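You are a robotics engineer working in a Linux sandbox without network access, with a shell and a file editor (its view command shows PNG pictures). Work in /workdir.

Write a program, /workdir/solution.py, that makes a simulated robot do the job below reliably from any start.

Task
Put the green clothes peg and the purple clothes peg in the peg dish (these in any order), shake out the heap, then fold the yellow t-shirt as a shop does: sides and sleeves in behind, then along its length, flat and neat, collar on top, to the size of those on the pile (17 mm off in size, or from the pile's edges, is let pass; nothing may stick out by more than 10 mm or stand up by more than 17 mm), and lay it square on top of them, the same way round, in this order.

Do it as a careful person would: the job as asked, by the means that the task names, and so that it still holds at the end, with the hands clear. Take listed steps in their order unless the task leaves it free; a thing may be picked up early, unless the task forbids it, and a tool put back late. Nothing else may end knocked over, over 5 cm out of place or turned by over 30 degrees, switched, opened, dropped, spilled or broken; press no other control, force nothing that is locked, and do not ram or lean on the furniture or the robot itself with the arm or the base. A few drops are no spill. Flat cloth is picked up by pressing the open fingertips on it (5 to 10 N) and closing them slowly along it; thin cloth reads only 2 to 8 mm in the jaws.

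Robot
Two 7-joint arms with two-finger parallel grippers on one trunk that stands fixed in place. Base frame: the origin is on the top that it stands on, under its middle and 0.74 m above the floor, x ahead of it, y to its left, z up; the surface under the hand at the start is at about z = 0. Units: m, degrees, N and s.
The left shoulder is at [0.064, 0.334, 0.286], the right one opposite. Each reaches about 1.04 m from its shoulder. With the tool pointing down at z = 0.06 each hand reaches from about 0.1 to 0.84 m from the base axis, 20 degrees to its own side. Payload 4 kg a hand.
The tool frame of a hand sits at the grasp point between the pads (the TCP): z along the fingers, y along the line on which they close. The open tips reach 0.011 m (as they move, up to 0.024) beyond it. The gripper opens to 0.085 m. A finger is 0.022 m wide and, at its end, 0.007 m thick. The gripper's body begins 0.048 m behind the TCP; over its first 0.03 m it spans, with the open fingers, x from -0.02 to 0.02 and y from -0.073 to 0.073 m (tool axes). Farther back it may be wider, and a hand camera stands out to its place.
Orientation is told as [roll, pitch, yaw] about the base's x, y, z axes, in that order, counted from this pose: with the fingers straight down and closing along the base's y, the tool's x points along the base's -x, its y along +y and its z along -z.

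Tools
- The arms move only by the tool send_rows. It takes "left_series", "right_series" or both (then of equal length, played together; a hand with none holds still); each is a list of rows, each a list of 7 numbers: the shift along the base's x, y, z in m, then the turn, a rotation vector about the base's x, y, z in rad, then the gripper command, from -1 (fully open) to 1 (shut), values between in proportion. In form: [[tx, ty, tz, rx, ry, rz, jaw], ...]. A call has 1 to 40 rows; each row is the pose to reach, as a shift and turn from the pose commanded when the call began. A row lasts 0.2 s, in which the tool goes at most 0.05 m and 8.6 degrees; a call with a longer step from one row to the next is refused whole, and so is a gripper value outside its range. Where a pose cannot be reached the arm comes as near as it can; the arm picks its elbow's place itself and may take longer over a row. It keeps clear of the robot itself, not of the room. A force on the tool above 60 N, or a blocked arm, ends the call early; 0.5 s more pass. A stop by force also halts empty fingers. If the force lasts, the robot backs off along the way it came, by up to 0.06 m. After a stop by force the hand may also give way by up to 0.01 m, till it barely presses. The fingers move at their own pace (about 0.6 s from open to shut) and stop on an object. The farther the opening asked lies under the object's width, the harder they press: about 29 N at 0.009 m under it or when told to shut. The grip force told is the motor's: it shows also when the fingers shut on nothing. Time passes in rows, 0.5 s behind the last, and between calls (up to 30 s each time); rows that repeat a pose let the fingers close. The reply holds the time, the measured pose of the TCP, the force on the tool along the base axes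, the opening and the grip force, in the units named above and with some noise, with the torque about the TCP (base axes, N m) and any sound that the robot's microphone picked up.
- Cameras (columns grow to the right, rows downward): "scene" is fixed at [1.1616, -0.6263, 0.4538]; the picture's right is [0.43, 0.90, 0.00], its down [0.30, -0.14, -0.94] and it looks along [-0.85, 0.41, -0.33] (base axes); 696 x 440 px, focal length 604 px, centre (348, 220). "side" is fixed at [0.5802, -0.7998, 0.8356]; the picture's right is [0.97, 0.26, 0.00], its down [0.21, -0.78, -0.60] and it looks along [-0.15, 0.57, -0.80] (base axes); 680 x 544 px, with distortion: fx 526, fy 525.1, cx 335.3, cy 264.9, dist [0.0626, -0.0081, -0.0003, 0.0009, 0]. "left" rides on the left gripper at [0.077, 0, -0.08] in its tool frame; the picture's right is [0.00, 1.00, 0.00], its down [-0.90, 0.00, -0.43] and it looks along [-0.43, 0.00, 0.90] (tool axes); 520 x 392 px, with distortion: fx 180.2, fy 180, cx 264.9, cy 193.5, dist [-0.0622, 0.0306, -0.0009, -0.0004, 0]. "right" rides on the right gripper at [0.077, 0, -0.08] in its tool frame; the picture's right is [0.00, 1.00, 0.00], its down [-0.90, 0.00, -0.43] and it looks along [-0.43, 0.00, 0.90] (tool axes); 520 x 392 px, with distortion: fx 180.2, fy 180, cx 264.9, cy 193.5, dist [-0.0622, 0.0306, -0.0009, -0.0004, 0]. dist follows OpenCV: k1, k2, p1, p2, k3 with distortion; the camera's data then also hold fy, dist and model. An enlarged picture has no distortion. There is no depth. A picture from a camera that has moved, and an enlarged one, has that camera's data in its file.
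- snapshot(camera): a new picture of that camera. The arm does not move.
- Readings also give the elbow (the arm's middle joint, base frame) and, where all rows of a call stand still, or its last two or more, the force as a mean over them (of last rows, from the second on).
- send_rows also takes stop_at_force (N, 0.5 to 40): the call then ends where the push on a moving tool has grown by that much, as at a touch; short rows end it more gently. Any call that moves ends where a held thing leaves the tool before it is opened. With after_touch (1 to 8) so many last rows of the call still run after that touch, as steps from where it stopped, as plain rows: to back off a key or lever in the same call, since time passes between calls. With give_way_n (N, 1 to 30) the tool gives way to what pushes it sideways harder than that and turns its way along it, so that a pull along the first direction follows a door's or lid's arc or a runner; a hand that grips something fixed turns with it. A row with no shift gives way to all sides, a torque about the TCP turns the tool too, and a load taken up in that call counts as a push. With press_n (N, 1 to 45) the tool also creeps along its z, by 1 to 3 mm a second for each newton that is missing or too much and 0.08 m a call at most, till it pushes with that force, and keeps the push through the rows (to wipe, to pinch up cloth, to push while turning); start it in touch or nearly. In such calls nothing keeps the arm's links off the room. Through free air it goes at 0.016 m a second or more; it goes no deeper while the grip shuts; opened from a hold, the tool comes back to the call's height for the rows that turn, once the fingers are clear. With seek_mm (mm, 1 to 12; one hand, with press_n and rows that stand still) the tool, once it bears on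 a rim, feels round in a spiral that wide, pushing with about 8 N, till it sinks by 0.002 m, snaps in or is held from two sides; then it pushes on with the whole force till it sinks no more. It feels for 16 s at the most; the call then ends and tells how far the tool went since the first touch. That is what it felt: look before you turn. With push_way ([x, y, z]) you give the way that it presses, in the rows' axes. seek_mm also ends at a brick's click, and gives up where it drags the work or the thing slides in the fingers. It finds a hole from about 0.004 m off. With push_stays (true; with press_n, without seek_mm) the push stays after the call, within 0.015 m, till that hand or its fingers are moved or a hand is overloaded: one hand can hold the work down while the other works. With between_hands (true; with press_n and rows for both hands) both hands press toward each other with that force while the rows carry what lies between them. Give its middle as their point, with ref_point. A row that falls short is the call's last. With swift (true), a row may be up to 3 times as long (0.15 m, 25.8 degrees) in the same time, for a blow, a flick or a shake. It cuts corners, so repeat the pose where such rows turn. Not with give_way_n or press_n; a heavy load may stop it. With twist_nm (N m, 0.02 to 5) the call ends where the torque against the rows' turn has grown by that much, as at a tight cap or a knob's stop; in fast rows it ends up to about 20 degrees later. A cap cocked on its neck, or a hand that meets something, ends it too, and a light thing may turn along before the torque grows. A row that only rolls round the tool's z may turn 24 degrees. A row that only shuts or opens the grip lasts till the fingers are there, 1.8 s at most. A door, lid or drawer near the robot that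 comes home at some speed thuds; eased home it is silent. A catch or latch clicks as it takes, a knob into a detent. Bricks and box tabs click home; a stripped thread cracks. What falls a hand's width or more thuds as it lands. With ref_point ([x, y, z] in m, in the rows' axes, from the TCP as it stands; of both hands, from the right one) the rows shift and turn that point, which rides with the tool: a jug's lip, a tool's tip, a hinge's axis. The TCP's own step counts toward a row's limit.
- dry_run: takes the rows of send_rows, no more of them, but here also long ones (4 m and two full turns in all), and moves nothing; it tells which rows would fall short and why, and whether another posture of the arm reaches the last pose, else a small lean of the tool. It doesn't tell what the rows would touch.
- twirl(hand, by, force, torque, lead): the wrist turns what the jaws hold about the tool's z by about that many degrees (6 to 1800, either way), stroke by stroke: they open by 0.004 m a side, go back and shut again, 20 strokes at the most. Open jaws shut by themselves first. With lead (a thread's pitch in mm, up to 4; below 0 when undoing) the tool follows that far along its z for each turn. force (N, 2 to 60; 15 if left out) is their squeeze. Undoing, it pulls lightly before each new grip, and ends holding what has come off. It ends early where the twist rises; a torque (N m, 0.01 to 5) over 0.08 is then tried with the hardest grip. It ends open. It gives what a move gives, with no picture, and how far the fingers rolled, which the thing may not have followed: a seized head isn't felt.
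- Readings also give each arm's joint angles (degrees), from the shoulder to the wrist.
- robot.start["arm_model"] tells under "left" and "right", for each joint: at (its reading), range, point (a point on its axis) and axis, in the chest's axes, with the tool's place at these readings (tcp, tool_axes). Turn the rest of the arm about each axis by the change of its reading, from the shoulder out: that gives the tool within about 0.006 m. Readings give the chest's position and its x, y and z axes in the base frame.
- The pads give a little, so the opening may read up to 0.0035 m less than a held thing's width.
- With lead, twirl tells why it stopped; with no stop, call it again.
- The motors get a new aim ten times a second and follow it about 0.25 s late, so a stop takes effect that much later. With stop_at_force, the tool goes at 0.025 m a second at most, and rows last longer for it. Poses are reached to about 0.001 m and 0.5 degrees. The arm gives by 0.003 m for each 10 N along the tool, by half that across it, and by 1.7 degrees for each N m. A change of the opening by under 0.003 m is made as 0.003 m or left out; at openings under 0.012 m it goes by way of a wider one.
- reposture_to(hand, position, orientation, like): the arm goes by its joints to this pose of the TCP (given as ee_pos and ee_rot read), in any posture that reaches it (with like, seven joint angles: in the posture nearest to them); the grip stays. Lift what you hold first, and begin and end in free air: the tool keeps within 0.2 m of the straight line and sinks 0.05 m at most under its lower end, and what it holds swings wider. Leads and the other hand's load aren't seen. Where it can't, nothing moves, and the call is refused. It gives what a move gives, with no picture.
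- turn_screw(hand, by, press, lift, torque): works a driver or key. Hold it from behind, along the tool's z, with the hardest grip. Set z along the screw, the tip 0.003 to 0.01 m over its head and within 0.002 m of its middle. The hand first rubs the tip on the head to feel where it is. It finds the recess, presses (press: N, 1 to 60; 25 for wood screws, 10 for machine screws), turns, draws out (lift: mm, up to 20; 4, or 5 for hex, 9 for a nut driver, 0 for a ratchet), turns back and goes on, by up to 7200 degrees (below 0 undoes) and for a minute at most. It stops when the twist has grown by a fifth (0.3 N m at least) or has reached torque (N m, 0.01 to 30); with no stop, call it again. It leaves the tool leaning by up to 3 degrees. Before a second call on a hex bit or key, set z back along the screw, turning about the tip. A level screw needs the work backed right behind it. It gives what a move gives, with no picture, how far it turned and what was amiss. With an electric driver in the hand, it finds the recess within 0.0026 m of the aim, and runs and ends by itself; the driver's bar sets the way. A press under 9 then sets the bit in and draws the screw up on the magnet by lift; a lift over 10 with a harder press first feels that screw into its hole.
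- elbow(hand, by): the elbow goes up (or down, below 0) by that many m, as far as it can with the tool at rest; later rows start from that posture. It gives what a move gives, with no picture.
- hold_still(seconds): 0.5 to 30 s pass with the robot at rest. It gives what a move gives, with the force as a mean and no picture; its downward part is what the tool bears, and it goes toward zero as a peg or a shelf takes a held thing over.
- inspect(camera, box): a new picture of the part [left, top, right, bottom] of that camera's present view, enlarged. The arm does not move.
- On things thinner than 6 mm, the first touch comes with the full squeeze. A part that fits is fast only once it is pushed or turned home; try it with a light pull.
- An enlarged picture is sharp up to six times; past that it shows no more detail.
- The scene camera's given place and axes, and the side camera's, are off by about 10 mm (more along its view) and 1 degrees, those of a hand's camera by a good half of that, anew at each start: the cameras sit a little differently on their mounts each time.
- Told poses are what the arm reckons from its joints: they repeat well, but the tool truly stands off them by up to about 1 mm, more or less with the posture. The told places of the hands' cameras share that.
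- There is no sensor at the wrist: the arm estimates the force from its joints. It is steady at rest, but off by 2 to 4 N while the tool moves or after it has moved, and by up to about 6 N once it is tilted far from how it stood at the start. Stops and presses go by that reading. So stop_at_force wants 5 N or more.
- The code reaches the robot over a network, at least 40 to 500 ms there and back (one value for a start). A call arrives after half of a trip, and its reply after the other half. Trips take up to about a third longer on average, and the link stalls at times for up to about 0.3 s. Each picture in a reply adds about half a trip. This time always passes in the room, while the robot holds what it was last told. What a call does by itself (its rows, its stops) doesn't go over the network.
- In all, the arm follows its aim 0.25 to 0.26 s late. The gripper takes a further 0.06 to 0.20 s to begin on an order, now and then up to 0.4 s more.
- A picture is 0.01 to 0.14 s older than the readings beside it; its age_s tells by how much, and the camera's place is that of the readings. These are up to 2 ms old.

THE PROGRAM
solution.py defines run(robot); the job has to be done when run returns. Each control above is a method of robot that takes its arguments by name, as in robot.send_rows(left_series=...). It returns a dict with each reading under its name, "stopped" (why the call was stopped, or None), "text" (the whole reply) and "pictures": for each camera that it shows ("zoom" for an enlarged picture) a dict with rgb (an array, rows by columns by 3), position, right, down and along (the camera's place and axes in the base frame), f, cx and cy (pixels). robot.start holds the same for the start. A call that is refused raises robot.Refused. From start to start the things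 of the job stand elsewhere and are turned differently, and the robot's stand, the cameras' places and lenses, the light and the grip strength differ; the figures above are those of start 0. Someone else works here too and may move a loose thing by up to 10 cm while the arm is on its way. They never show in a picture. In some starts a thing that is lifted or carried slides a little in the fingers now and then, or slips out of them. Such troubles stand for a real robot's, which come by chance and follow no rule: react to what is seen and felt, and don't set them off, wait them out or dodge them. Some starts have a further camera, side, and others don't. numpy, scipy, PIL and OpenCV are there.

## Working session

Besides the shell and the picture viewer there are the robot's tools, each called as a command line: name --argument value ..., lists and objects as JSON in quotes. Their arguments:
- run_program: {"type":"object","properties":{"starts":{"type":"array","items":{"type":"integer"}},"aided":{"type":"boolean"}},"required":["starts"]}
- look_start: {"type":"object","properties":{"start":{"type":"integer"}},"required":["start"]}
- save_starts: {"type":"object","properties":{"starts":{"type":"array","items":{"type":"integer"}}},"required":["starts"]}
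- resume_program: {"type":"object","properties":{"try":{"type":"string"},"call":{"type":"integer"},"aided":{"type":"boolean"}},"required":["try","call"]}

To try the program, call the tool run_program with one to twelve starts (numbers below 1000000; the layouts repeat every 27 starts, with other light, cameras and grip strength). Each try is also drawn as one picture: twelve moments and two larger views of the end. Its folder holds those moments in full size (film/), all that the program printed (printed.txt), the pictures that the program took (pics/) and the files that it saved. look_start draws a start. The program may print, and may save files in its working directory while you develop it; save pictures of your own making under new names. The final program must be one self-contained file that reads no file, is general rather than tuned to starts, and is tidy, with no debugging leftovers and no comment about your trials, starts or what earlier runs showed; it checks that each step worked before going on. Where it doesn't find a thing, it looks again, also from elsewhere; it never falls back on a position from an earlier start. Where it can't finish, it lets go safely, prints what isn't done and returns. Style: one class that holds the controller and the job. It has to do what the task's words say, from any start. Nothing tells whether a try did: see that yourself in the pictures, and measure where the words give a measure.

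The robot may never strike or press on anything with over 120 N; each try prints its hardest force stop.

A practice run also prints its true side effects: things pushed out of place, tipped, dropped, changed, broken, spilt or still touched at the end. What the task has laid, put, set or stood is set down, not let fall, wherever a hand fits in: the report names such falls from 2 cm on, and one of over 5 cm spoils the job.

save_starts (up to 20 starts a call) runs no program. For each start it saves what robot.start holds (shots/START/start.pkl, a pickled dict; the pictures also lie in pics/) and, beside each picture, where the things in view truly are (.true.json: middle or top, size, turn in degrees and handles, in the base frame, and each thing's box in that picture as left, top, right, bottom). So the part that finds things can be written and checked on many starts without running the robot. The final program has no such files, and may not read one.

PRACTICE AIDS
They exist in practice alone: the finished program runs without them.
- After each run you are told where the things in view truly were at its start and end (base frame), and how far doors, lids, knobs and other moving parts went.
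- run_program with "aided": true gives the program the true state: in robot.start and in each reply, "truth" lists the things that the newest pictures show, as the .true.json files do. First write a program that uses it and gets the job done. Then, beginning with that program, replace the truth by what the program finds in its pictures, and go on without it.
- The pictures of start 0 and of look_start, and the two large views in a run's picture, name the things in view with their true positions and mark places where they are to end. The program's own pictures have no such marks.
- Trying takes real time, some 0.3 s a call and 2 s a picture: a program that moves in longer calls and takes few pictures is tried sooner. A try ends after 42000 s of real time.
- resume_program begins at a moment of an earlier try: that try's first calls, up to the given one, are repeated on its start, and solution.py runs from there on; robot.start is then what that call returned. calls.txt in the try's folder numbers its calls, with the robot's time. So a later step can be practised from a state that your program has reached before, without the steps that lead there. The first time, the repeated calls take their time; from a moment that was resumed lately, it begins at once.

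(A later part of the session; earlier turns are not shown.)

View /workdir/view/cat.png

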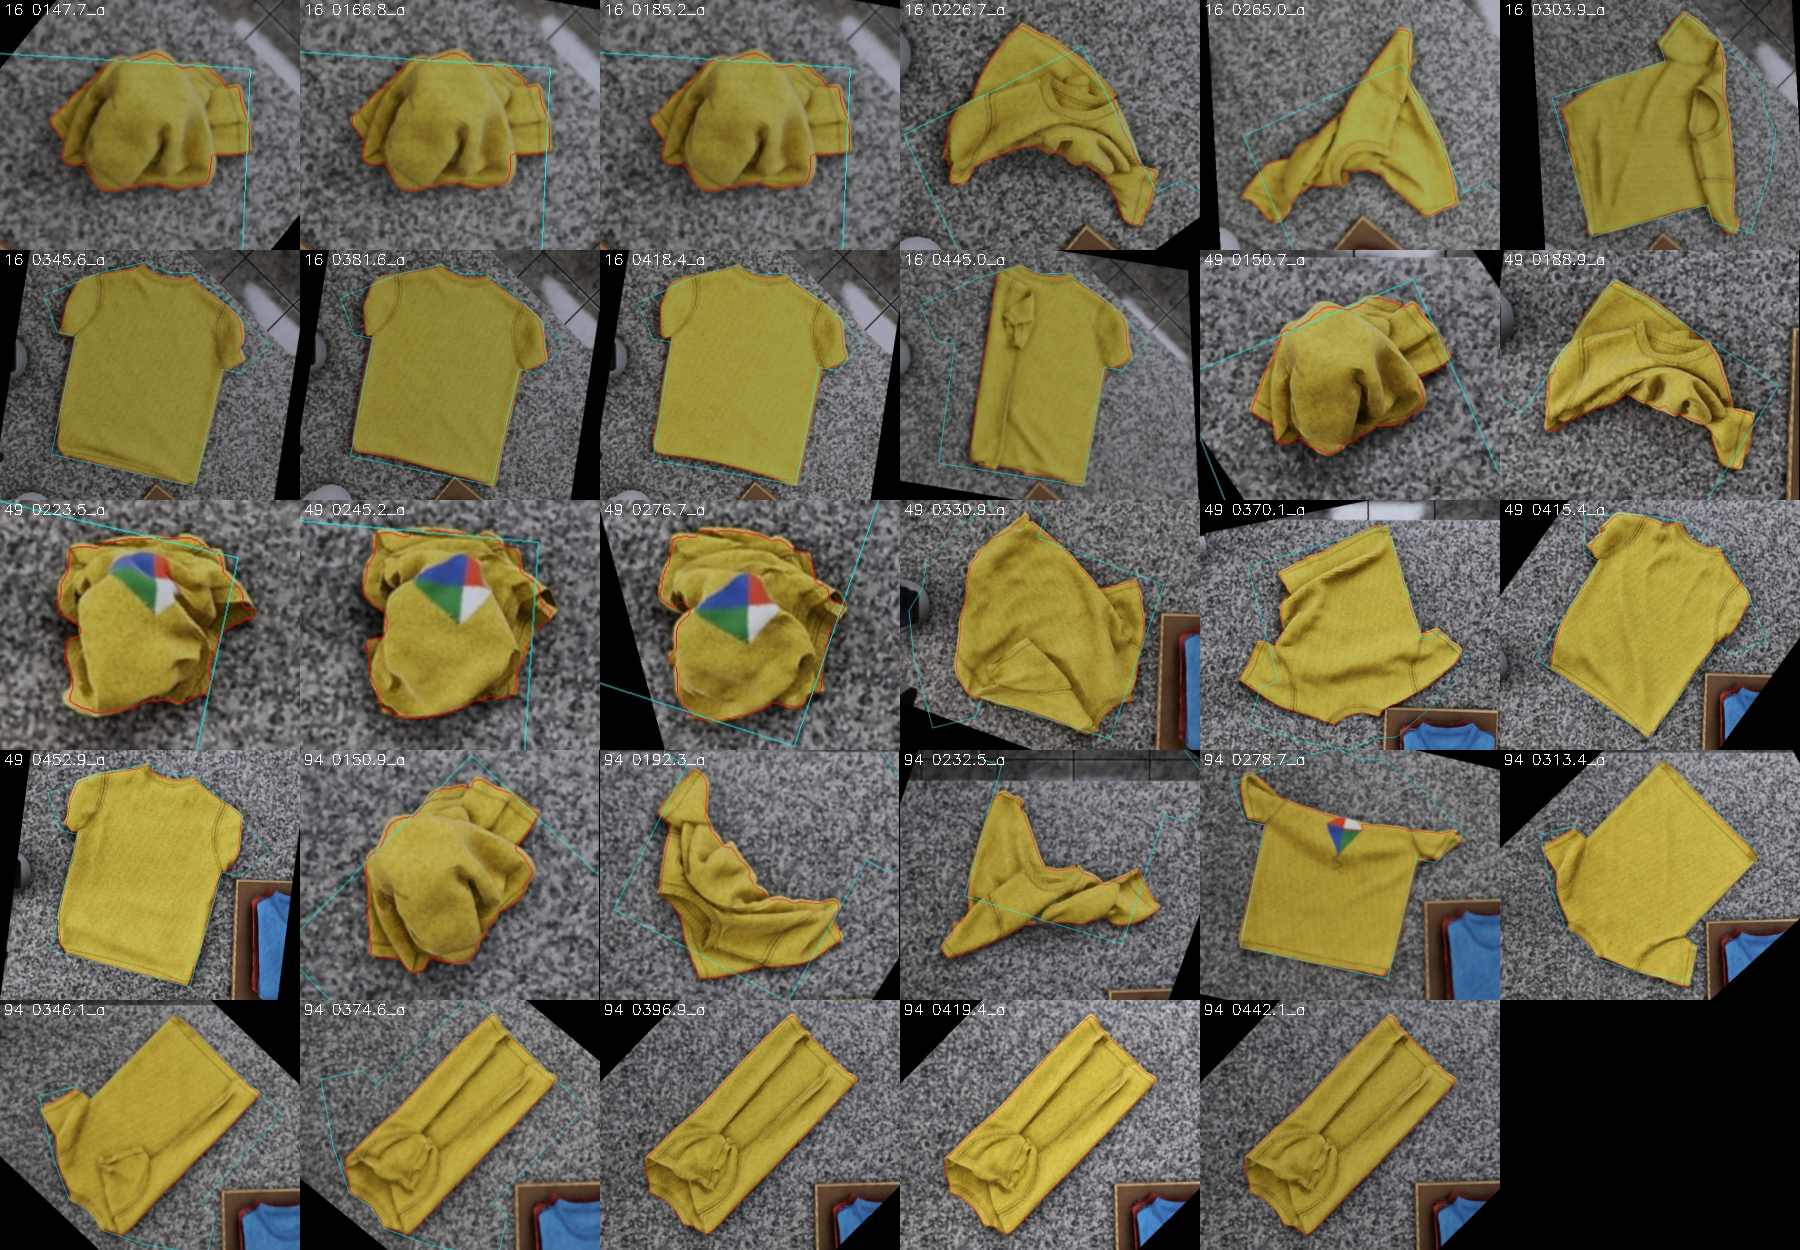

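```bash
cd /workdir && ls && wc -l src/*.py && cat src/a_head.py src/b_arms.py
```

```text
dev
pics
runs
shots
solution.py
src
start0
view
   58 src/a_head.py
  180 src/b_arms.py
  186 src/c_vision.py
  186 src/d_things.py
  333 src/e_job.py
  295 src/f_cloth.py
   37 src/y_dev.py
   24 src/z_run.py
 1299 total
"""Puts two pegs in their dish, spreads a heaped t-shirt, folds it and lays it on the pile."""
import itertools
import re

import cv2
import numpy as np
from scipy import ndimage
from scipy.optimize import least_squares
from scipy.spatial.transform import Rotation
DEBUG = []  # DEV


# ---------------------------------------------------------------- plane geometry

CORNERS = np.array([[-1, -1], [1, -1], [1, 1], [-1, 1]]) / 2


def unit(v):
    return np.asarray(v, float) / max(np.linalg.norm(v), 1e-9)


def heading(v):
    return np.degrees(np.arctan2(v[1], v[0]))


def toward(angle):
    return np.array([np.cos(np.radians(angle)), np.sin(np.radians(angle))])


def wrap(angle):
    return (angle + 180) % 360 - 180


def outer(frame, points):
    """From a frame (x, y, heading of its y axis) to the base."""
    return frame[:2] + np.asarray(points, float) @ [toward(frame[2] - 90), toward(frame[2])]


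def inner(frame, points):
    """From the base to a frame."""
    return (np.asarray(points, float) - frame[:2]) @ np.transpose([toward(frame[2] - 90), toward(frame[2])])


def moved(frame, x=0.0, y=0.0, turn=0.0):
    return np.array([*outer(frame, (x, y)), frame[2] + turn])


def box_distance(frame, size, points):
    """How far points lie outside a rectangle round the frame's origin; below 0 inside."""
    over = np.abs(inner(frame, points)) - np.asarray(size) / 2
    return np.linalg.norm(np.maximum(over, 0), axis=-1) + np.minimum(over.max(-1), 0)


def tight_box(points):
    """Frame and size of the least rectangle round points, its y axis along the longer side."""
    centre, size, turn = cv2.minAreaRect(np.float32(points * 1000))
    return np.array([*np.divide(centre, 1000), turn + 90 * (size[0] < size[1])]), np.sort(size) / 1000


# ---------------------------------------------------------------- the arms
# A pose is [fingertip x, y, z, lean toward x, lean toward y, yaw, opening], in m and degrees.

HANDS = ('left', 'right')
SHOULDER = {'left': np.array([0.06, 0.33, 0.286]), 'right': np.array([0.06, -0.33, 0.286])}
UPPER_ARM, FOREARM, HAND = 0.421, 0.314, 0.333
OPEN = 0.085
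LENS = np.array([0.077, 0, -0.091])     # a hand's camera, in tool axes from the open fingertips
# Balls (x, y, z, radius) that enclose a hand, in tool axes from the fingertips, and the trunk.
HAND_BALLS = np.array([[0, 0, -0.035, 0.022], [0, 0.032, -0.08, 0.026], [0, -0.032, -0.08, 0.026],
                       [0, 0, -0.125, 0.042], [0, 0, -0.18, 0.045], [0, 0, -0.25, 0.047], [0, 0, -0.325, 0.058],
                       [0.08, 0, -0.108, 0.028], [-0.055, 0.025, -0.175, 0.024], [-0.055, -0.025, -0.175, 0.024]])
TRUNK_BALLS = np.array([[-0.1 * z, 0, z, 0.045 if z < 0.1 else 0.03] for z in np.arange(0.03, 0.9, 0.06)]
                       + [[0.06, y, z, 0.05 if z < 0.2 else 0.062]
                          for y in (-0.33, 0.33) for z in (0.04, 0.12, 0.2, 0.286)])
LEANS = np.array([(x, y) for x in range(-48, 49, 6) for y in range(-48, 49, 6) if np.hypot(x, y) < 50], float)


def pose(xy, z, closing, gap=0.0, lean=(0, 0)):
    """A pose whose fingers close along the heading `closing`."""
    return np.array([xy[0], xy[1], z, lean[0], lean[1], closing - 90, gap], float)


def changed(p, shift=(0, 0, 0), **new):
    p = p.copy()
    p[:3] += shift
    for name, value in new.items():
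        p[dict(xy=slice(0, 2), z=2, lean=slice(3, 5), yaw=5, gap=6)[name]] = value
    return p


REST = {'left': pose((0.40, 0.30), 0.34, 270, OPEN), 'right': pose((0.40, -0.30), 0.34, 270, OPEN)}
ASIDE = {'left': changed(REST['left'], xy=(0.30, 0.42)), 'right': changed(REST['right'], xy=(0.30, -0.42))}


def turn_of(p):
    zero = np.zeros(p.shape[:-1])
    return (Rotation.from_rotvec(np.stack([p[..., 4], -p[..., 3], zero], -1), degrees=True)
            * Rotation.from_rotvec(np.stack([zero, zero, p[..., 5]], -1), degrees=True))


def tool_axes(p):
    return turn_of(p).as_matrix() * [-1, 1, -1]


def tip_reach(gap):
    """How far the fingertips stand beyond the TCP at this opening."""
    return np.interp(gap, [0, 0.02, 0.04, 0.06, OPEN], [0.0243, 0.0236, 0.0215, 0.0179, 0.011])


def tcp_of(p):
    return p[:3] - tool_axes(p)[:, 2] * tip_reach(p[6])


def roll_of(hand, p):
    """The wrist's roll from the middle of its range."""
    return p[..., 5] - 180 - heading((p[..., :2] - SHOULDER[hand][:2]).T)


def shortfall(lack):
    """What is lacking, and a little for coming close to lacking something."""
    return np.maximum(lack, 0) + 0.06 * np.clip(lack + 0.02, 0, 0.02)


def overlap(a, b):
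    """By how much two sets of balls lack their clearance."""
    apart = np.linalg.norm(a[..., :, None, :3] - b[..., None, :, :3], axis=-1) - a[..., :, None, 3] - b[..., None, :, 3]
    return shortfall(0.02 - apart.min((-1, -2)))


def arm_model(hand, poses):
    """How far each pose is from what the arm can do (m), and the balls that enclose the arm there."""
    axes, shoulder = tool_axes(poses), SHOULDER[hand]
    wrist = poses[:, :3] - HAND * axes[:, :, 2]
    out = wrist - shoulder
    far, level = np.linalg.norm(out, axis=1), np.hypot(out[:, 0], out[:, 1]) + 1e-9
    pitch = np.arctan2(out[:, 2], level) + np.arccos(
        np.clip((far ** 2 + UPPER_ARM ** 2 - FOREARM ** 2) / (2 * far * UPPER_ARM), -1, 1))
    elbow = shoulder + UPPER_ARM * np.c_[out[:, :2] * (np.cos(pitch) / level)[:, None], np.sin(pitch)]
    forearm = (wrist - elbow) / np.linalg.norm(wrist - elbow, axis=1)[:, None]
    bend = np.degrees(np.arccos(np.clip((forearm * axes[:, :, 2]).sum(1), -1, 1)))
    hinge = np.cross(forearm, axes[:, :, 2])
    hinge *= (np.sign(hinge[:, 1] * out[:, 0] - hinge[:, 0] * out[:, 1]) / (np.linalg.norm(hinge, axis=1) + 1e-9))[:, None]
    roll = np.degrees(np.arccos(np.clip(-(hinge * axes[:, :, 1]).sum(1), -1, 1)))
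    links = [wrist + (elbow - wrist) * k for k in (0.25, 0.5, 0.75, 1)] + [elbow + (shoulder - elbow) * k for k in (0.2, 0.4, 0.6)]
    centres = np.concatenate([poses[:, None, :3] + HAND_BALLS[:, :3] @ axes.transpose(0, 2, 1), np.stack(links, 1)], 1)
    radii = np.r_[HAND_BALLS[:, 3], 0.045, 0.045, 0.048, 0.06, 0.048, 0.048, 0.048]
    balls = np.concatenate([centres, np.broadcast_to(radii[:, None], centres.shape[:2] + (1,))], 2)
    lack = np.array([far - 0.714, 0.26 - far, 0.138 - level, 0.002 * (bend - 108), 0.002 * (12 - bend),
                     0.002 * (roll - 160), 0.012 - (centres[:, 1:, 2] - radii[1:]).min(1)])
    return shortfall(lack).sum(0) + overlap(balls, TRUNK_BALLS), balls


def ease(poses, firm=False):
    """Cost and poses with the least leans that let the hands be there together. Firm: keep both fingertips level."""
    best = {}
    for hand, p in poses.items():
        tries = np.tile(p, (len(LEANS), 1))
        tries[:, 3:5] += LEANS @ [toward(p[5] + 90), toward(p[5])]
        lack, balls = arm_model(hand, tries)
        cost = 40 * lack + np.hypot(*LEANS.T) / 300 + firm * (np.abs(LEANS[:, 0]) / 15 + np.hypot(*LEANS.T) / 300)
        keep = np.argsort(cost)[:40]
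        best[hand] = tries[keep], cost[keep], balls[keep]
    if len(best) == 1:
        return best[hand][1][0], {hand: best[hand][0][0]}
    (left, left_cost, left_balls), (right, right_cost, right_balls) = best['left'], best['right']
    cost = left_cost[:, None] + right_cost
    if overlap(left_balls[0], right_balls[0]):
        cost += 40 * overlap(left_balls[:, None], right_balls[None])
    i, j = np.unravel_index(cost.argmin(), cost.shape)
    return cost[i, j], {'left': left[i], 'right': right[j]}


def between(path, step=0.04, turn=10):
    """A path (a list of poses by hand) cut into steps."""
    dense = [path[0]]
    for a, b in zip(path, path[1:]):
        count = 1 + int(max(max(np.linalg.norm(b[h][:3] - a[h][:3]) / step,
                                np.linalg.norm(b[h][3:6] - a[h][3:6]) / turn) for h in a))
        dense += [{h: a[h] + (b[h] - a[h]) * k / count for h in a} for k in range(1, count + 1)]
    return dense


def strain(path):
    """The most by which the arms fall short or come too near each other along a path."""
    dense = between(path)
    arms = [arm_model(hand, np.array([step[hand] for step in dense])) for hand in dense[0]]
    return (sum(arm[0] for arm in arms) + (overlap(arms[0][1], arms[1][1]) if len(arms) > 1 else 0)).max()


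def share(tracks, hands=HANDS, firm=(0,), flips=(0, 180)):
    """Cost and path of the easiest way to give each track (a list of poses) to a hand."""
    best = np.inf, None
    for names in itertools.permutations(hands, len(tracks)):
        for turns in itertools.product(flips, repeat=len(tracks)):
            given = {hand: np.array(track) for hand, track in zip(names, tracks)}
            for (hand, track), turn in zip(given.items(), turns):
                roll = roll_of(hand, track[0])
                track[:, 5] += wrap(roll + turn) - roll
            roll = [np.abs(roll_of(hand, track)).max() for hand, track in given.items()]
            far = sum(np.linalg.norm(track[0, :3] - SHOULDER[hand]) for hand, track in given.items())
            cost, path = sum(roll) / 5000 + (max(roll) > 175) * 100 + far / 5 * (len(tracks) == 1), []
            for k in range(len(tracks[0])):
                if cost >= best[0]:
                    break
                more, poses = ease({hand: track[k] for hand, track in given.items()}, k in firm)
                cost, path = cost + more, path + [poses]
            else:
                best = min(best, (cost + 40 * strain(path), path), key=lambda found: found[0])
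    return best


def carry(track):
    """Cost and path of the easiest way for one hand to follow a track while what it holds stays level."""
    best = np.inf, None
    for hand, turn in itertools.product(HANDS, (0, 180)):
        poses = np.array(track)
        poses[:, 5] += wrap(roll_of(hand, poses[0]) + turn) - roll_of(hand, poses[0])
        tries = np.repeat(poses[:, None], len(LEANS), 1)
        for p in tries:
            p[:, 3:5] = LEANS @ [toward(p[0, 5] + 90), toward(p[0, 5])] / 2
        roll = np.abs(roll_of(hand, poses)).max()
        cost = (sum(40 * arm_model(hand, p)[0] for p in tries) + np.hypot(*LEANS.T) / 400 + np.abs(LEANS[:, 0]) / 200
                + roll / 5000 + (roll > 165) * 100)
        best = min(best, (cost.min(), [{hand: p} for p in tries[:, cost.argmin()]]), key=lambda found: found[0])
    return best


def viewpoints(hand, point, distance):
    """Poses from which the clear part of the hand's picture is centred on a point, and how awkward each is."""
    out = heading(point[:2] - SHOULDER[hand][:2])
    poses = np.array([pose((0, 0), 0, out + yaw + 90, OPEN, toward(out) * tilt + toward(out + yaw + 180) * 8)
                      for yaw in range(30, 331, 15) for tilt in range(-24, 50, 4)])
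    axes = tool_axes(poses)
    sight = axes @ unit([-0.14, 0, 1])
    poses[:, :3] = point - distance * sight - axes @ LENS
    lack, balls = arm_model(hand, poses)
    return poses, 40 * lack + np.degrees(np.arccos(np.clip(-sight[:, 2], -1, 1))) / 100, balls
```

```bash
cd /workdir && cat src/d_things.py
```

```text
# ---------------------------------------------------------------- the things

BOARD_TOP, PILE_TOP, DISH_FLOOR, DISH_RIM = 0.012, 0.054, 0.004, 0.030
BOARD, PILE, DISH = (0.24, 0.36), (0.189, 0.229), (0.08, 0.11)
PEGS = ('green', 'purple')
FEET = np.array([[0, 0], [0.06, 0.33], [0.06, -0.33]])      # where the robot stands on the counter


def mirrored(half):
    return np.vstack([half, np.array(half)[::-1] * [-1, 1]])


def along(polygon, step):
    """Points about `step` apart along a line of points."""
    run = np.r_[0, np.cumsum(np.linalg.norm(np.diff(polygon, axis=0), axis=1))]
    return np.transpose([np.interp(np.arange(0, run[-1], step), run, values) for values in np.transpose(polygon)])


# The shirt lying flat, from the middle of its hem, and as it lies when it has been drawn out by its cuffs.
SHIRT = mirrored([(0, 0), (0.155, 0), (0.16, 0.255), (0.20, 0.255), (0.245, 0.325), (0.135, 0.40), (0.05, 0.44), (0, 0.43)])
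DRAPED = mirrored([(0, -0.01), (0.23, -0.01), (0.23, 0.06), (0.17, 0.09), (0.17, 0.32), (0, 0.32)])
HEM, LENGTH = 0.31, 0.44
INSET = 0.024       # how much cloth a pinch gathers from an edge


# ---------------------------------------------------------------- the shirt's outline


def outline_of(mask, cells):
    """Points 2 mm apart round a patch, anticlockwise."""
    contour = max(cv2.findContours(np.uint8(mask), cv2.RETR_EXTERNAL, cv2.CHAIN_APPROX_NONE)[0], key=len)[:, 0]
    points = along(ndimage.gaussian_filter1d(cells[contour[:, 1], contour[:, 0]], 1.5, axis=0, mode='wrap'), 0.002)
    return points if cv2.contourArea(np.float32(points), True) > 0 else points[::-1]


def depth_in(polygon, points):
    """How far points lie inside a polygon; below 0 outside."""
    polygon = np.float32(polygon * 1000)
    return np.array([cv2.pointPolygonTest(polygon, (x * 1000, y * 1000), True) for x, y in points]) / 1000


def corners_of(outline, reach=16):
    """Indices of an outline's convex corners, and its inner angle everywhere."""
    angle = (heading((np.roll(outline, reach, 0) - outline).T) - heading((np.roll(outline, -reach, 0) - outline).T)) % 360
    return np.flatnonzero((angle == ndimage.minimum_filter1d(angle, 2 * reach + 1, mode='wrap')) & (angle < 140)), angle


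def seam_strength(edge, colour, cells):
    """How clearly a dark line of stitches runs a finger's width inside a stretch of outline."""
    inward = toward(heading((edge[10:] - edge[:-10]).T) + 90).T
    spots = edge[5:-5, None] + inward[:, None] * np.arange(0.003, 0.028, 0.001)[:, None]
    shade = cv2.remap(np.float32(np.log(colour[..., :2].mean(2) + 0.05)), np.float32((spots - cells[0, 0]) * 1000), None, cv2.INTER_LINEAR)
    shade = ndimage.uniform_filter1d(shade, 15, axis=0)
    return np.median((np.minimum(shade[:, :-8], shade[:, 8:]) - shade[:, 4:-4]).max(1))


def find_hem(outline, colour, cells):
    """The stretch of outline between two corners that is as long, straight and stitched as the hem, or None."""
    corners, angle = corners_of(outline)
    best = 2.5, None
    for i, j in itertools.permutations(corners, 2):
        edge = np.roll(outline, -i, 0)[:(j - i) % len(outline) + 1]
        length, span = 0.002 * len(edge), np.linalg.norm(edge[-1] - edge[0])
        if span > 0.18 and length < HEM + 0.07:
            cost = (abs(length - HEM) / 0.05 + (length - span) / 0.05 + (abs(angle[i] - 90) + abs(angle[j] - 90)) / 80
                    + 2 - min(seam_strength(edge, colour, cells) / 0.03, 2))
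            DEBUG.append((round(cost, 2), round(length, 3), round(span, 3), int(angle[i]), int(angle[j]), round(float(seam_strength(edge, colour, cells)), 3)))  # DEV
            best = min(best, (cost, edge), key=lambda found: found[0])
    return best[1]


def fit_edges(outline, start, points):
    """The frame near `start` in which points lie best on an outline."""
    def placed(values):
        return moved(start, *(values - 1) * [0.1, 0.1, 30])
    return placed(least_squares(lambda values: depth_in(outline, outer(placed(values), points)), np.ones(3),
                                loss='cauchy', f_scale=0.004, diff_step=0.004).x)


def fit_shirt(outline):
    """The frame in which the flat shirt fits an outline best."""
    edge = along(SHIRT, 0.015)
    middle = outline.mean(0)
    tries = [moved(np.array([*middle, angle]), *-edge.mean(0)) for angle in range(0, 360, 10)]
    frame = min(tries, key=lambda frame: np.abs(depth_in(outline, outer(frame, edge))).mean())
    return fit_edges(outline, frame, edge[np.abs(edge[:, 0]) < 0.165])


def stretch_between(outline, a, b):
    """The outline from its corner nearest a to its corner nearest b."""
    corners = corners_of(outline)[0]
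    i, j = (corners[np.linalg.norm(outline[corners] - point, axis=1).argmin()] for point in (a, b))
    return np.roll(outline, -i, 0)[:(j - i) % len(outline) + 1]


def edge_grip(outline, point, inward, inset=INSET):
    """The frame `inset` inside the outline's edge, on the line through a point; its y axis points into the cloth."""
    frame = np.array([*point[:2], inward])
    x, y = inner(frame, outline).T
    near = (np.abs(x) < 0.004) & (np.abs(y) < 0.05)
    return moved(frame, 0, (y[near].min() if near.any() else 0) + inset)


def hem_grips(outline, hem):
    """Grips on the hem's left and right corner, as seen looking into the cloth."""
    return [edge_grip(outline, hem[k], heading(b - a) + 90) for k, a, b in ((7, hem[4], hem[30]), (-8, hem[-31], hem[-5]))]


def tip_grips(outline, rank):
    """Grips on two corners of the outline that lie far apart, the one farther from the robot first."""
    corners = outline[corners_of(outline, 8)[0]]
    pairs = sorted(itertools.combinations(corners if len(corners) > 1 else outline[::20], 2), key=lambda ab: -np.linalg.norm(ab[0] - ab[1]))
    a, b = sorted(pairs[rank % len(pairs)], key=lambda point: -np.linalg.norm(point))
    grips = []
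    for tip, other in (a, b), (b, a):
        close = outline[np.linalg.norm(outline - tip, axis=1) < 0.03]
        grips.append(edge_grip(outline, close.mean(0), heading(other - tip), INSET + 0.004))
    return grips


# ---------------------------------------------------------------- ways of the fingertips with cloth


def pair_track(grips, middle, turn, span, z):
    """Poses for two hands that took these grips, with the line between them turned, moved and `span` long."""
    line = toward(heading(grips[1][:2] - grips[0][:2]) + turn)
    return [pose(middle + line * side * span / 2, z, grip[2] + turn) for side, grip in zip((-1, 1), grips)]


def lay_tracks(grips, site, span, drop, height):
    """Lifts cloth by two grips and draws it out down the y axis of a site, the first grip on the left."""
    middle, gap = (grips[0][:2] + grips[1][:2]) / 2, np.linalg.norm(grips[1][:2] - grips[0][:2])
    turn = wrap(site[2] - 90 - heading(grips[1][:2] - grips[0][:2]))
    top = outer(site, (0, drop + 0.04))
    steps = [(middle + (top - middle) * k, turn * k, gap, z) for k, z in ((0, 0), (0.1, 0.5 * height), (0.5, height), (1, height))]
    steps += [(outer(site, (0, y)), turn, span, z)
              for y, z in ((drop + 0.04, height), (drop + 0.04, drop + 0.03), (0.6 * drop, 0.57 * drop), (0.04, 0.025), (0, 0.005), (-0.035, 0.005))]
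    return list(zip(*[pair_track(grips, *step) for step in steps]))


def fold_track(grip, reach, z, rise=0.75):
    """Carries a grip over in an arc to where it lands, `reach` along its y axis and at height z."""
    return [pose(outer(grip, (0, reach * k)), z * k + rise * reach / 2 * up, grip[2], 0, -toward(grip[2]) * lean)
            for k, up, lean in ((0, 0, 0), (0.17, 0.72, 0), (0.5, 1, 0), (0.85, 0.62, 10), (1, 0, 15))]


def side_grips(outline, shirt, side):
    """Grips on the hem corner and on the cuff of one side (-1 left, 1 right) of a shirt that lies flat."""
    x, y = inner(shirt, outline).T
    corner, cuff = (side * x - y).argmax(), (side * x - np.maximum(0.24 - y, 0) + 0.1 * y).argmax()
    return [edge_grip(outline, outer(shirt, (x[k], y[k] + shift)), shirt[2] + side * 90, inset)
            for k, shift, inset in ((corner, 0.014, 0.02), (cuff, -0.012, INSET))]


def side_tracks(shirt, grips, line):
    """Folds a side in on a line (x in the shirt's frame)."""
    return [fold_track(grip, 2 * abs(inner(shirt, grip[:2])[0] - line), 0.009) for grip in grips]


def collar_grips(outline, strip, inset):
    return [edge_grip(outline, outer(strip, (x, LENGTH - 0.02)), strip[2] + 180, inset) for x in (-0.068, 0.068)]


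def collar_tracks(strip, grips, line):
    """Folds the collar end back on a line (y in the strip's frame)."""
    return [fold_track(grip, 2 * (inner(strip, grip[:2])[1] - line), 0.018, 0.62) for grip in grips]


def drag_track(grip, goal, run_in, trail=0.13):
    """Pulls a folded shirt by a grip at its front like a trailer, so that it comes straight onto the pile at the end."""
    start, stage = outer(grip, (0, trail)), outer(goal, (0, run_in + trail))
    first = wrap(heading(start - stage) - grip[2])
    second = wrap(goal[2] - grip[2] - first)
    track = [pose(grip, 0, grip[2])]
    for pivot, angle, turn in (start, grip[2], first), (stage, grip[2] + first, second):
        for now in np.linspace(angle, angle + turn, 2 + int(abs(turn) / 30)):
            track.append(pose(pivot - trail * toward(now), 0.06, now))
    return track + [pose(outer(goal, (0, y)), PILE_TOP + z, track[-1][5] + 90) for y, z in ((0.22, 0.05), (0.06, 0.04), (0, 0.008))]


def packet_of(outline, collar):
    """Frame and size of the folded shirt, whose collar is about toward this heading."""
    frame = tight_box(outline)[0]
    frame[2] += 90 * np.round((collar - frame[2]) / 90)
    return straighten(frame, outline, (0.15, 0.8))
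```

```bash
cd /workdir && cat src/e_job.py
```

```text
# ---------------------------------------------------------------- the controller and the job

TRANSIT = 0.14      # fingertip height at which a hand passes over everything


class ShirtFolder:
    """Drives the two arms and does the job."""

    def __init__(self, robot):
        self.robot, self.reading, self.still = robot, robot.start, False
        self.at = {}                                # the pose last commanded, by hand
        self.fix, self.grey = {}, {}                # by hand: its camera's correction and the counter's colour in it
        self.counter = self.counter_size = self.board = self.pile = self.pile_size = self.dish = None
        self.places = {}                            # where the shirt, the pile and the pegs were last seen
        self.sites = []                             # frames in which the shirt could be folded, with their costs
        self.dev_start()  # DEV

    # ------------------------------------------------------------ moving

    def sync(self, hand, gap):
        """Takes the measured pose for the commanded one."""
        turn = Rotation.from_euler('xyz', self.reading[hand + '_ee_rot'], degrees=True)
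        fingers = turn.apply([0, 0, -1])
        lean = unit(fingers[:2]) * np.degrees(np.arccos(min(-fingers[2], 1)))
        p = np.array([*(self.reading[hand + '_ee_pos'] + fingers * tip_reach(gap)), *lean, 0, gap])
        p[5] = (turn_of(p).inv() * turn).as_rotvec(degrees=True)[2]
        p[5] += wrap(roll_of(hand, p)) - roll_of(hand, p)
        self.at[hand] = p

    def home(self):
        """Brings each arm to rest with its elbow up and its wrist untwisted."""
        todo = list(HANDS)
        for hand in HANDS * 2:
            if hand in todo:
                p, side = REST[hand], 1 if hand == 'left' else -1
                joints = [-side * heading(p[:2] - SHOULDER[hand][:2]), 15, 0, 90, 0, 75, -side * roll_of(hand, p)]
                try:
                    self.reading = self.robot.reposture_to(hand=hand, position=tcp_of(p).tolist(), like=np.array(joints).tolist(),
                                                           orientation=[0, 0, float(wrap(p[5]))])
                except self.robot.Refused:
                    continue
                self.sync(hand, self.reading[hand + '_finger_gap'])
                todo.remove(hand)
        if todo:
            raise RuntimeError('an arm cannot be brought to rest')

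    def rows(self, poses):
        return {hand + '_series': [[*(tcp_of(p[hand]) - tcp_of(self.at[hand])).tolist(),
                                    *(turn_of(p[hand]) * turn_of(self.at[hand]).inv()).as_rotvec().tolist(),
                                    float(np.clip(1 - 2 * p[hand][6] / OPEN, -1, 1))] for p in poses] for hand in poses[0]}

    def move(self, path, step=0.044, rows=16, persist=0, **how):
        """Follows a path, at most `step` a row and `rows` a call. False if it was cut short.

        With `persist` it takes the path up again so many times, unless the hands have met something.
        """
        hands = [hand for hand in HANDS if any(hand in poses for poses in path)]
        full = [{hand: self.at[hand] for hand in hands}]
        for poses in path:
            full.append({**full[-1], **poses})
        pace, self.still = 3 if how.get('swift') else 1, False
        dense = between(full, step * pace, 8 * pace)[1:]
        for part in np.array_split(np.arange(len(dense)), -(-len(dense) // rows)):
            try:
                self.reading = self.robot.send_rows(**self.rows([dense[k] for k in part]), **how)
                short = bool(self.reading['stopped']) or 'out of reach' in self.reading['text']
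            except self.robot.Refused as refusal:
                self.say('REFUSED', refusal)  # DEV
                self.reading, short = self.robot.hold_still(seconds=0.5), True
            self.at.update({hand: dense[part[-1]][hand].copy() for hand in hands})
            short |= any(np.linalg.norm(tcp_of(self.at[hand]) - self.reading[hand + '_ee_pos']) > 0.015 for hand in hands)
            self.say_move(hands, short, len(part))  # DEV
            if short:
                for hand in hands:
                    self.sync(hand, self.at[hand][6])
                reached = min(part, key=lambda k: sum(np.linalg.norm(dense[k][hand][:3] - self.at[hand][:3]) for hand in hands))
                if persist and reached + 1 < len(dense) and not re.search('force|block', self.reading['stopped'] or ''):
                    self.move(dense[reached + 1:], step, rows, persist - 1, **how)
                return False
        return True

    def shifted(self, hands, shift=(0, 0, 0), **new):
        return {hand: changed(self.at[hand], shift, **new) for hand in hands}

    def parked(self, path):
        """A pose for the hand that has no part in a path, well clear of it."""
        busy, = path[0]
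        idle, dense = HANDS[busy == 'left'], between([{busy: self.at[busy]}] + path, 0.08, 30)
        spots = np.array([changed(self.at[idle], z=max(self.at[idle][2], 0.25)), REST[idle], ASIDE[idle]])
        swept = arm_model(busy, np.array([poses[busy] for poses in dense]))[1].reshape(-1, 4) + [0, 0, 0, 0.06]
        lack, balls = arm_model(idle, spots)
        return {idle: spots[(lack + overlap(balls, swept) + [0, 0.001, 0.002]).argmin()]}

    def go(self, goal):
        """Takes both hands through free air to their goals."""
        for _ in range(2):
            now, end = (ease({h: changed(p, z=max(p[2], TRANSIT)) for h, p in poses.items()})[1] for poses in (self.at, goal))
            clear = {hand: changed(p, xy=ASIDE[hand][:2], z=0.25, lean=(0, 0)) for hand, p in now.items()}
            ways = [[], [REST], [clear], [clear, REST]]
            for hand in HANDS:
                ways += [[{**now, hand: end[hand]}], [{**now, hand: clear[hand]}, {**end, hand: ASIDE[hand]}]]
            way = min(ways, key=lambda via: strain([now, *via, end]) + 0.002 * len(via))
            if self.move([now, *way, end, goal], rows=40):
                return True
            self.move([{hand: changed(p, z=max(p[2], TRANSIT)) for hand, p in self.at.items()}])
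            self.home()
        return False

    def approach(self, path, above, gap):
        """Brings the hands over the start of a path."""
        goal = ease({hand: changed(p, (0, 0, above), gap=gap) for hand, p in path[0].items()})[1]
        return self.go(goal if len(goal) > 1 else {**goal, **self.parked(path)})

    # ------------------------------------------------------------ looking

    def picture(self, hand, cells=None, z=0.0):
        """A picture from a hand at rest; with the cells of a map, enlarged on what it can see of them."""
        if not self.still:
            self.reading, self.still = self.robot.hold_still(seconds=0.5), True
        picture = self.robot.snapshot(camera=hand)['pictures'][hand]
        if cells is not None:
            place, axes = camera_of(picture, self.fix[hand])
            spots = cells[::20, ::20].reshape(-1, 2)
            rays = (np.c_[spots, np.full(len(spots), z)] - place) @ axes.T
            pixels = picture['f'] * rays[:, :2] / np.maximum(rays[:, 2:], 0.02) + [picture['cx'], picture['cy']]
            low, high = (np.clip(edge, [70, 0], [450, 256]) for edge in (pixels.min(0), pixels.max(0)))
            if (high - low).min() > 20:
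                picture = self.robot.inspect(camera=hand, box=[int(v) for v in (*low, *high)])['pictures']['zoom']
        return {**picture, 'hand': hand, 'gap': self.reading[hand + '_finger_gap']}

    def view(self, picture, cells, z):
        colour, seen = top_view(picture, self.fix[picture['hand']], cells, z)
        return colour / self.grey[picture['hand']], seen

    def look(self, centre, half, z=0.0):
        """A picture from above of everything within `half` of a place."""
        point, found = np.array([*centre[:2], z]), []
        for hand in HANDS:
            poses, cost, balls = viewpoints(hand, point, np.clip(half / 0.56, 0.24, 0.56))
            cost += np.abs(poses[:, 5] - self.at[hand][5]) / 3000 + np.linalg.norm(poses[:, :2] - self.at[hand][:2], axis=1) / 20
            found.append((cost.min(), {hand: poses[cost.argmin()]}))
        goal = min(found, key=lambda option: option[0])[1]
        (hand, p), = goal.items()
        self.go({**goal, **self.parked([goal, {hand: changed(p, z=p[2] / 2)}])})
        return self.picture(hand, raster(centre, half, 0.002), z)

    def on_counter(self, points, margin=0.0):
        return box_distance(self.counter, self.counter_size, points) < -margin

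    def survey(self):
        """Looks over the whole counter: calibrates the cameras and notes roughly where the things are."""
        self.say('survey')  # DEV
        shots, cells = [], raster((0.35, 0), 0.85, 0.002)
        stops = [((0.36, 0.28), 0.40, 180, (0, 12)), ((0.42, 0.24), 0.44, 270, (0, 0)), ((0.54, 0.24), 0.44, 270, (26, 0)),
                 ((0.38, 0.20), 0.40, 360, (0, 0)), ((0.34, 0.22), 0.22, 230, (0, 0)), ((0.42, 0.32), 0.42, 300, (10, 16))]
        for count, (xy, z, closing, lean) in enumerate(stops * 2, 1):
            flip = np.array([1, -1])
            self.go(ease({'left': pose(xy, z, closing, OPEN, lean),
                          'right': pose(xy * flip, z, 540 - closing, OPEN, lean * flip)})[1])
            shots = shots[-10:] + [(hand, self.picture(hand)) for hand in HANDS]
            if count % len(stops) == 0:
                self.fix, matches, error = calibrate(shots)
                self.say('calibrated', matches, error, self.fix)  # DEV
                if matches > 150 and error < 0.001:
                    break
        else:
            raise RuntimeError('the cameras cannot be calibrated')
        views = [top_view(picture, self.fix[hand], cells, 0) for hand, picture in shots]
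        self.counter, self.counter_size, bare = find_counter(views, cells)
        for hand in HANDS:
            self.grey[hand] = np.median(np.vstack([colour[seen & bare] for (colour, seen), shot in zip(views, shots)
                                                   if shot[0] == hand]), 0)
        self.places = {}
        for name, z in ('yellow', 0.02), ('blue', PILE_TOP), ('green', 0.025), ('purple', 0.025):
            votes = sum(blur(tinted(self.view(picture, cells, z)[0], name), 2) for _, picture in shots)
            votes *= self.on_counter(cells, -0.02)
            if votes.max() > 0.8:
                self.places[name] = cells[largest(votes > 0.45 * votes.max())].mean(0)
        if 'yellow' in self.places:     # the counter goes on behind the shirt
            for half in 0.2, 0.3:
                picture = self.look(self.places['yellow'], half)
                views.append(top_view(picture, self.fix[picture['hand']], cells, 0))
            self.counter, self.counter_size, _ = find_counter(views, cells)
        self.say('counter', self.counter, self.counter_size, self.places, self.grey)  # DEV

    def find(self, name, half, z, measure):
        """Looks at the thing of this colour until `measure` makes something of the picture, surveying anew if need be."""
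        for attempt in range(4):
            if attempt == 2 or name not in self.places:
                self.survey()
            if name in self.places:
                found = measure(self.look(self.places[name], half + 0.1 * (attempt % 2), z))
                if found is not None:
                    return found
        raise RuntimeError(f'the {name} thing is not to be found')

    def measure_pile(self, picture):
        """Notes the frames of the pile and of its board."""
        cells = raster(self.places['blue'], 0.36, 0.001)
        colour, seen = self.view(picture, cells, PILE_TOP - 0.012)
        blue = largest(opened(tinted(colour, 'blue') & self.on_counter(cells, -0.03), 2))
        if blue.sum() < 5000:
            return None
        self.places['blue'] = cells[blue].mean(0)
        if blue.sum() < 30000 or (ndimage.binary_dilation(blue, iterations=3) & ~seen).any():
            return None
        self.pile, self.pile_size = find_pile(cells[blue])
        colour = self.view(picture, cells, BOARD_TOP)[0]
        board = (tinted(colour, 'brown') | tinted(colour, 'red') | tinted(colour, 'blue')) & self.on_counter(cells, -0.01)
        board = cells[largest(opened(board & ~ndimage.binary_dilation(tinted(colour, 'yellow'), iterations=6), 3))]
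        frame = tight_box(board)[0]
        frame[2] += 90 * np.round((self.pile[2] - frame[2]) / 90)
        self.board = moved(frame, 0, inner(frame, board)[:, 1].max() - BOARD[1] / 2)
        self.say('pile', self.pile, self.pile_size, 'board', self.board)  # DEV
        return self.pile

    # ------------------------------------------------------------ the pegs

    def floor_at(self, point):
        return BOARD_TOP if box_distance(self.board, BOARD, point[:2]) < 0.012 else 0.0

    def dish_in(self, picture, near, half, guess=None):
        cells = raster(near, half, 0.001)
        colour, seen = self.view(picture, cells, BOARD_TOP + DISH_RIM)
        seen &= self.on_counter(cells, -0.03)
        frame, score = find_dish(colour, seen, cells, guess) if seen.any() else (None, 0)
        self.say('dish', frame, score)  # DEV
        return frame if score > (0.93 if guess is None else 0.66) else None

    def peg_in(self, picture, name):
        cells = raster(self.places[name], 0.25, 0.001)
        peg = find_peg(self.view(picture, cells, 0.025)[0], cells, name, self.on_counter(cells, -0.02))
        if peg:
            self.places[name] = peg[0][:2]
        return peg

    def find_the_dish(self):
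        """Looks for the dish where it was, or else on the board's free end, then from straight above it."""
        half = 0.2 if self.dish is None else 0.14
        for _ in range(6):
            near = self.board[:2] * 2 - self.pile[:2] if self.dish is None else self.dish[:2]
            picture = self.look(near, half, BOARD_TOP + DISH_RIM)
            frame = self.dish_in(picture, near, half)
            if frame is None:
                half = min(half + 0.08, 0.34)
            else:
                self.dish = frame
                if np.linalg.norm(frame[:2] - near) < 0.02 and half < 0.15:
                    return picture
                half = 0.14
        raise RuntimeError('the peg dish is not to be found')

    def peg_grip(self, frame, points, others):
        """Where on a peg, and how wide open, the fingers pass best between it and its neighbours."""
        best = -np.inf, None
        for lengthwise, across, gap in itertools.product((0, -0.007, 0.007, -0.014, 0.014), np.arange(-4, 5, 2) / 1000, (0.024, 0.03, 0.036)):
            grip = moved(frame, across, lengthwise)
            room = []
            for side in -1, 1:
                finger = moved(grip, side * (gap / 2 + 0.004))
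                room += [box_distance(finger, (0.008, 0.022), np.vstack([points, *others])).min(),
                         box_distance(self.dish, DISH, outer(finger, CORNERS * (0.008, 0.022))).min()]
            score = min(*room, 0.008) - 0.1 * abs(lengthwise) - 0.2 * abs(across)
            if score > best[0]:
                best = score, (grip, gap)
        return best[1]

    def dish_slot(self, name, pegs):
        """The frame in the dish in which a peg is to lie: along it, on the side that the other peg leaves free."""
        inside = [inner(self.dish, pegs[other][0][:2]) for other in pegs if other != name]
        taken = [x for x, y in inside if abs(x) < DISH[0] / 2 and abs(y) < DISH[1] / 2]
        return moved(self.dish, -0.015 * np.copysign(1, taken[0]) if taken else 0.013)

    def put_peg(self, name, pegs):
        """One try at carrying a peg into the dish."""
        self.say('put', name)  # DEV
        frame, points = pegs[name]
        others = [pegs[other][1] for other in pegs if other != name]
        low, high = self.floor_at(frame) + 0.003, BOARD_TOP + DISH_RIM + 0.012
        slot, options = self.dish_slot(name, pegs), []
        for turn in wrap(2 * (slot[2] - frame[2])) / 2 + np.array([0, -180, 180]):
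            cost, path = carry([pose(frame, low, frame[2] + 90), pose(slot, high, frame[2] + 90 + turn)])
            options.append((cost + abs(turn) / 1500, path))
        path = min(options, key=lambda option: option[0])[1]
        (hand, first), = path[0].items()
        last = path[1][hand]
        self.approach([{hand: changed(first, -0.03 * tool_axes(first)[:, 0])}] + path, 0.075, 0.04)
        peg = self.peg_in(self.picture(hand), name)
        if not peg or np.linalg.norm(peg[0][:2] - frame[:2]) > 0.012 or abs(wrap(2 * (peg[0][2] - frame[2]))) > 30:
            return
        grip, gap = self.peg_grip(*peg, others)
        first = changed(first, xy=grip[:2], yaw=first[5] + wrap(2 * (grip[2] - first[5])) / 2, gap=gap)
        first[2] += np.abs(tool_axes(first)[2, :2]) @ [0.011, 0.012]
        back = -tool_axes(first)[:, 2]
        if (self.move([{hand: changed(first, back * 0.05)}]) and self.move([{hand: first}], stop_at_force=10)
                and self.move([{hand: changed(first, gap=0)}] * 3) and self.holds_peg(hand)):
            self.move([{hand: changed(first, z=high, gap=0)}], 0.02)
            if not self.lower_peg(hand, last, (grip - peg[0])[:2] @ toward(first[5]), first[2] - self.floor_at(frame)):
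                self.move([self.shifted([hand], z=high), {hand: changed(first, z=high, gap=0)}], 0.03)
                self.move([{hand: changed(first, gap=0)}], stop_at_force=8)
        self.move([self.shifted([hand], gap=min(self.reading[hand + '_finger_gap'] + 0.008, gap))] * 3)
        self.move([self.shifted([hand], -0.06 * tool_axes(self.at[hand])[:, 2])], 0.03)

    def holds_peg(self, hand):
        return 0.006 < self.reading[hand + '_finger_gap'] < 0.024

    def lower_peg(self, hand, over, off_centre, height):
        """Looks at the dish once more and sets the held peg down in it. False if the peg is still held above it."""
        self.move([{hand: changed(over, -0.04 * tool_axes(over)[:, 0] * [1, 1, 0] + [0, 0, 0.008])}], 0.03)
        if not self.holds_peg(hand):
            return True
        if self.dish_in(self.picture(hand), self.dish[:2], 0.1, self.dish) is None:
            return False
        over = changed(over, xy=over[:2] + off_centre * toward(over[5]))
        floor = self.floor_at(self.dish) + DISH_FLOOR + height
        self.move([{hand: over}], 0.03)
        self.move([{hand: changed(over, z=floor + 0.0005)}], stop_at_force=8)
        return self.at[hand][2] < floor + 0.012

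    def tidy_pegs(self):
        for _ in range(10):
            picture = self.find_the_dish()
            pegs = {name: self.peg_in(picture, name) if name in self.places else None for name in PEGS}
            for name in PEGS:
                pegs[name] = pegs[name] or self.find(name, 0.14, 0.025, lambda shot: self.peg_in(shot, name))
            loose = [name for name in PEGS if np.percentile(box_distance(self.dish, DISH, pegs[name][1]), 98) > -0.002]
            self.say('pegs', {n: p[0] for n, p in pegs.items()}, loose)  # DEV
            if not loose:
                return
            self.put_peg(max(loose, key=lambda name: np.linalg.norm(pegs[name][0][:2] - self.dish[:2])), pegs)
        raise RuntimeError('the pegs are not both in the dish')
```

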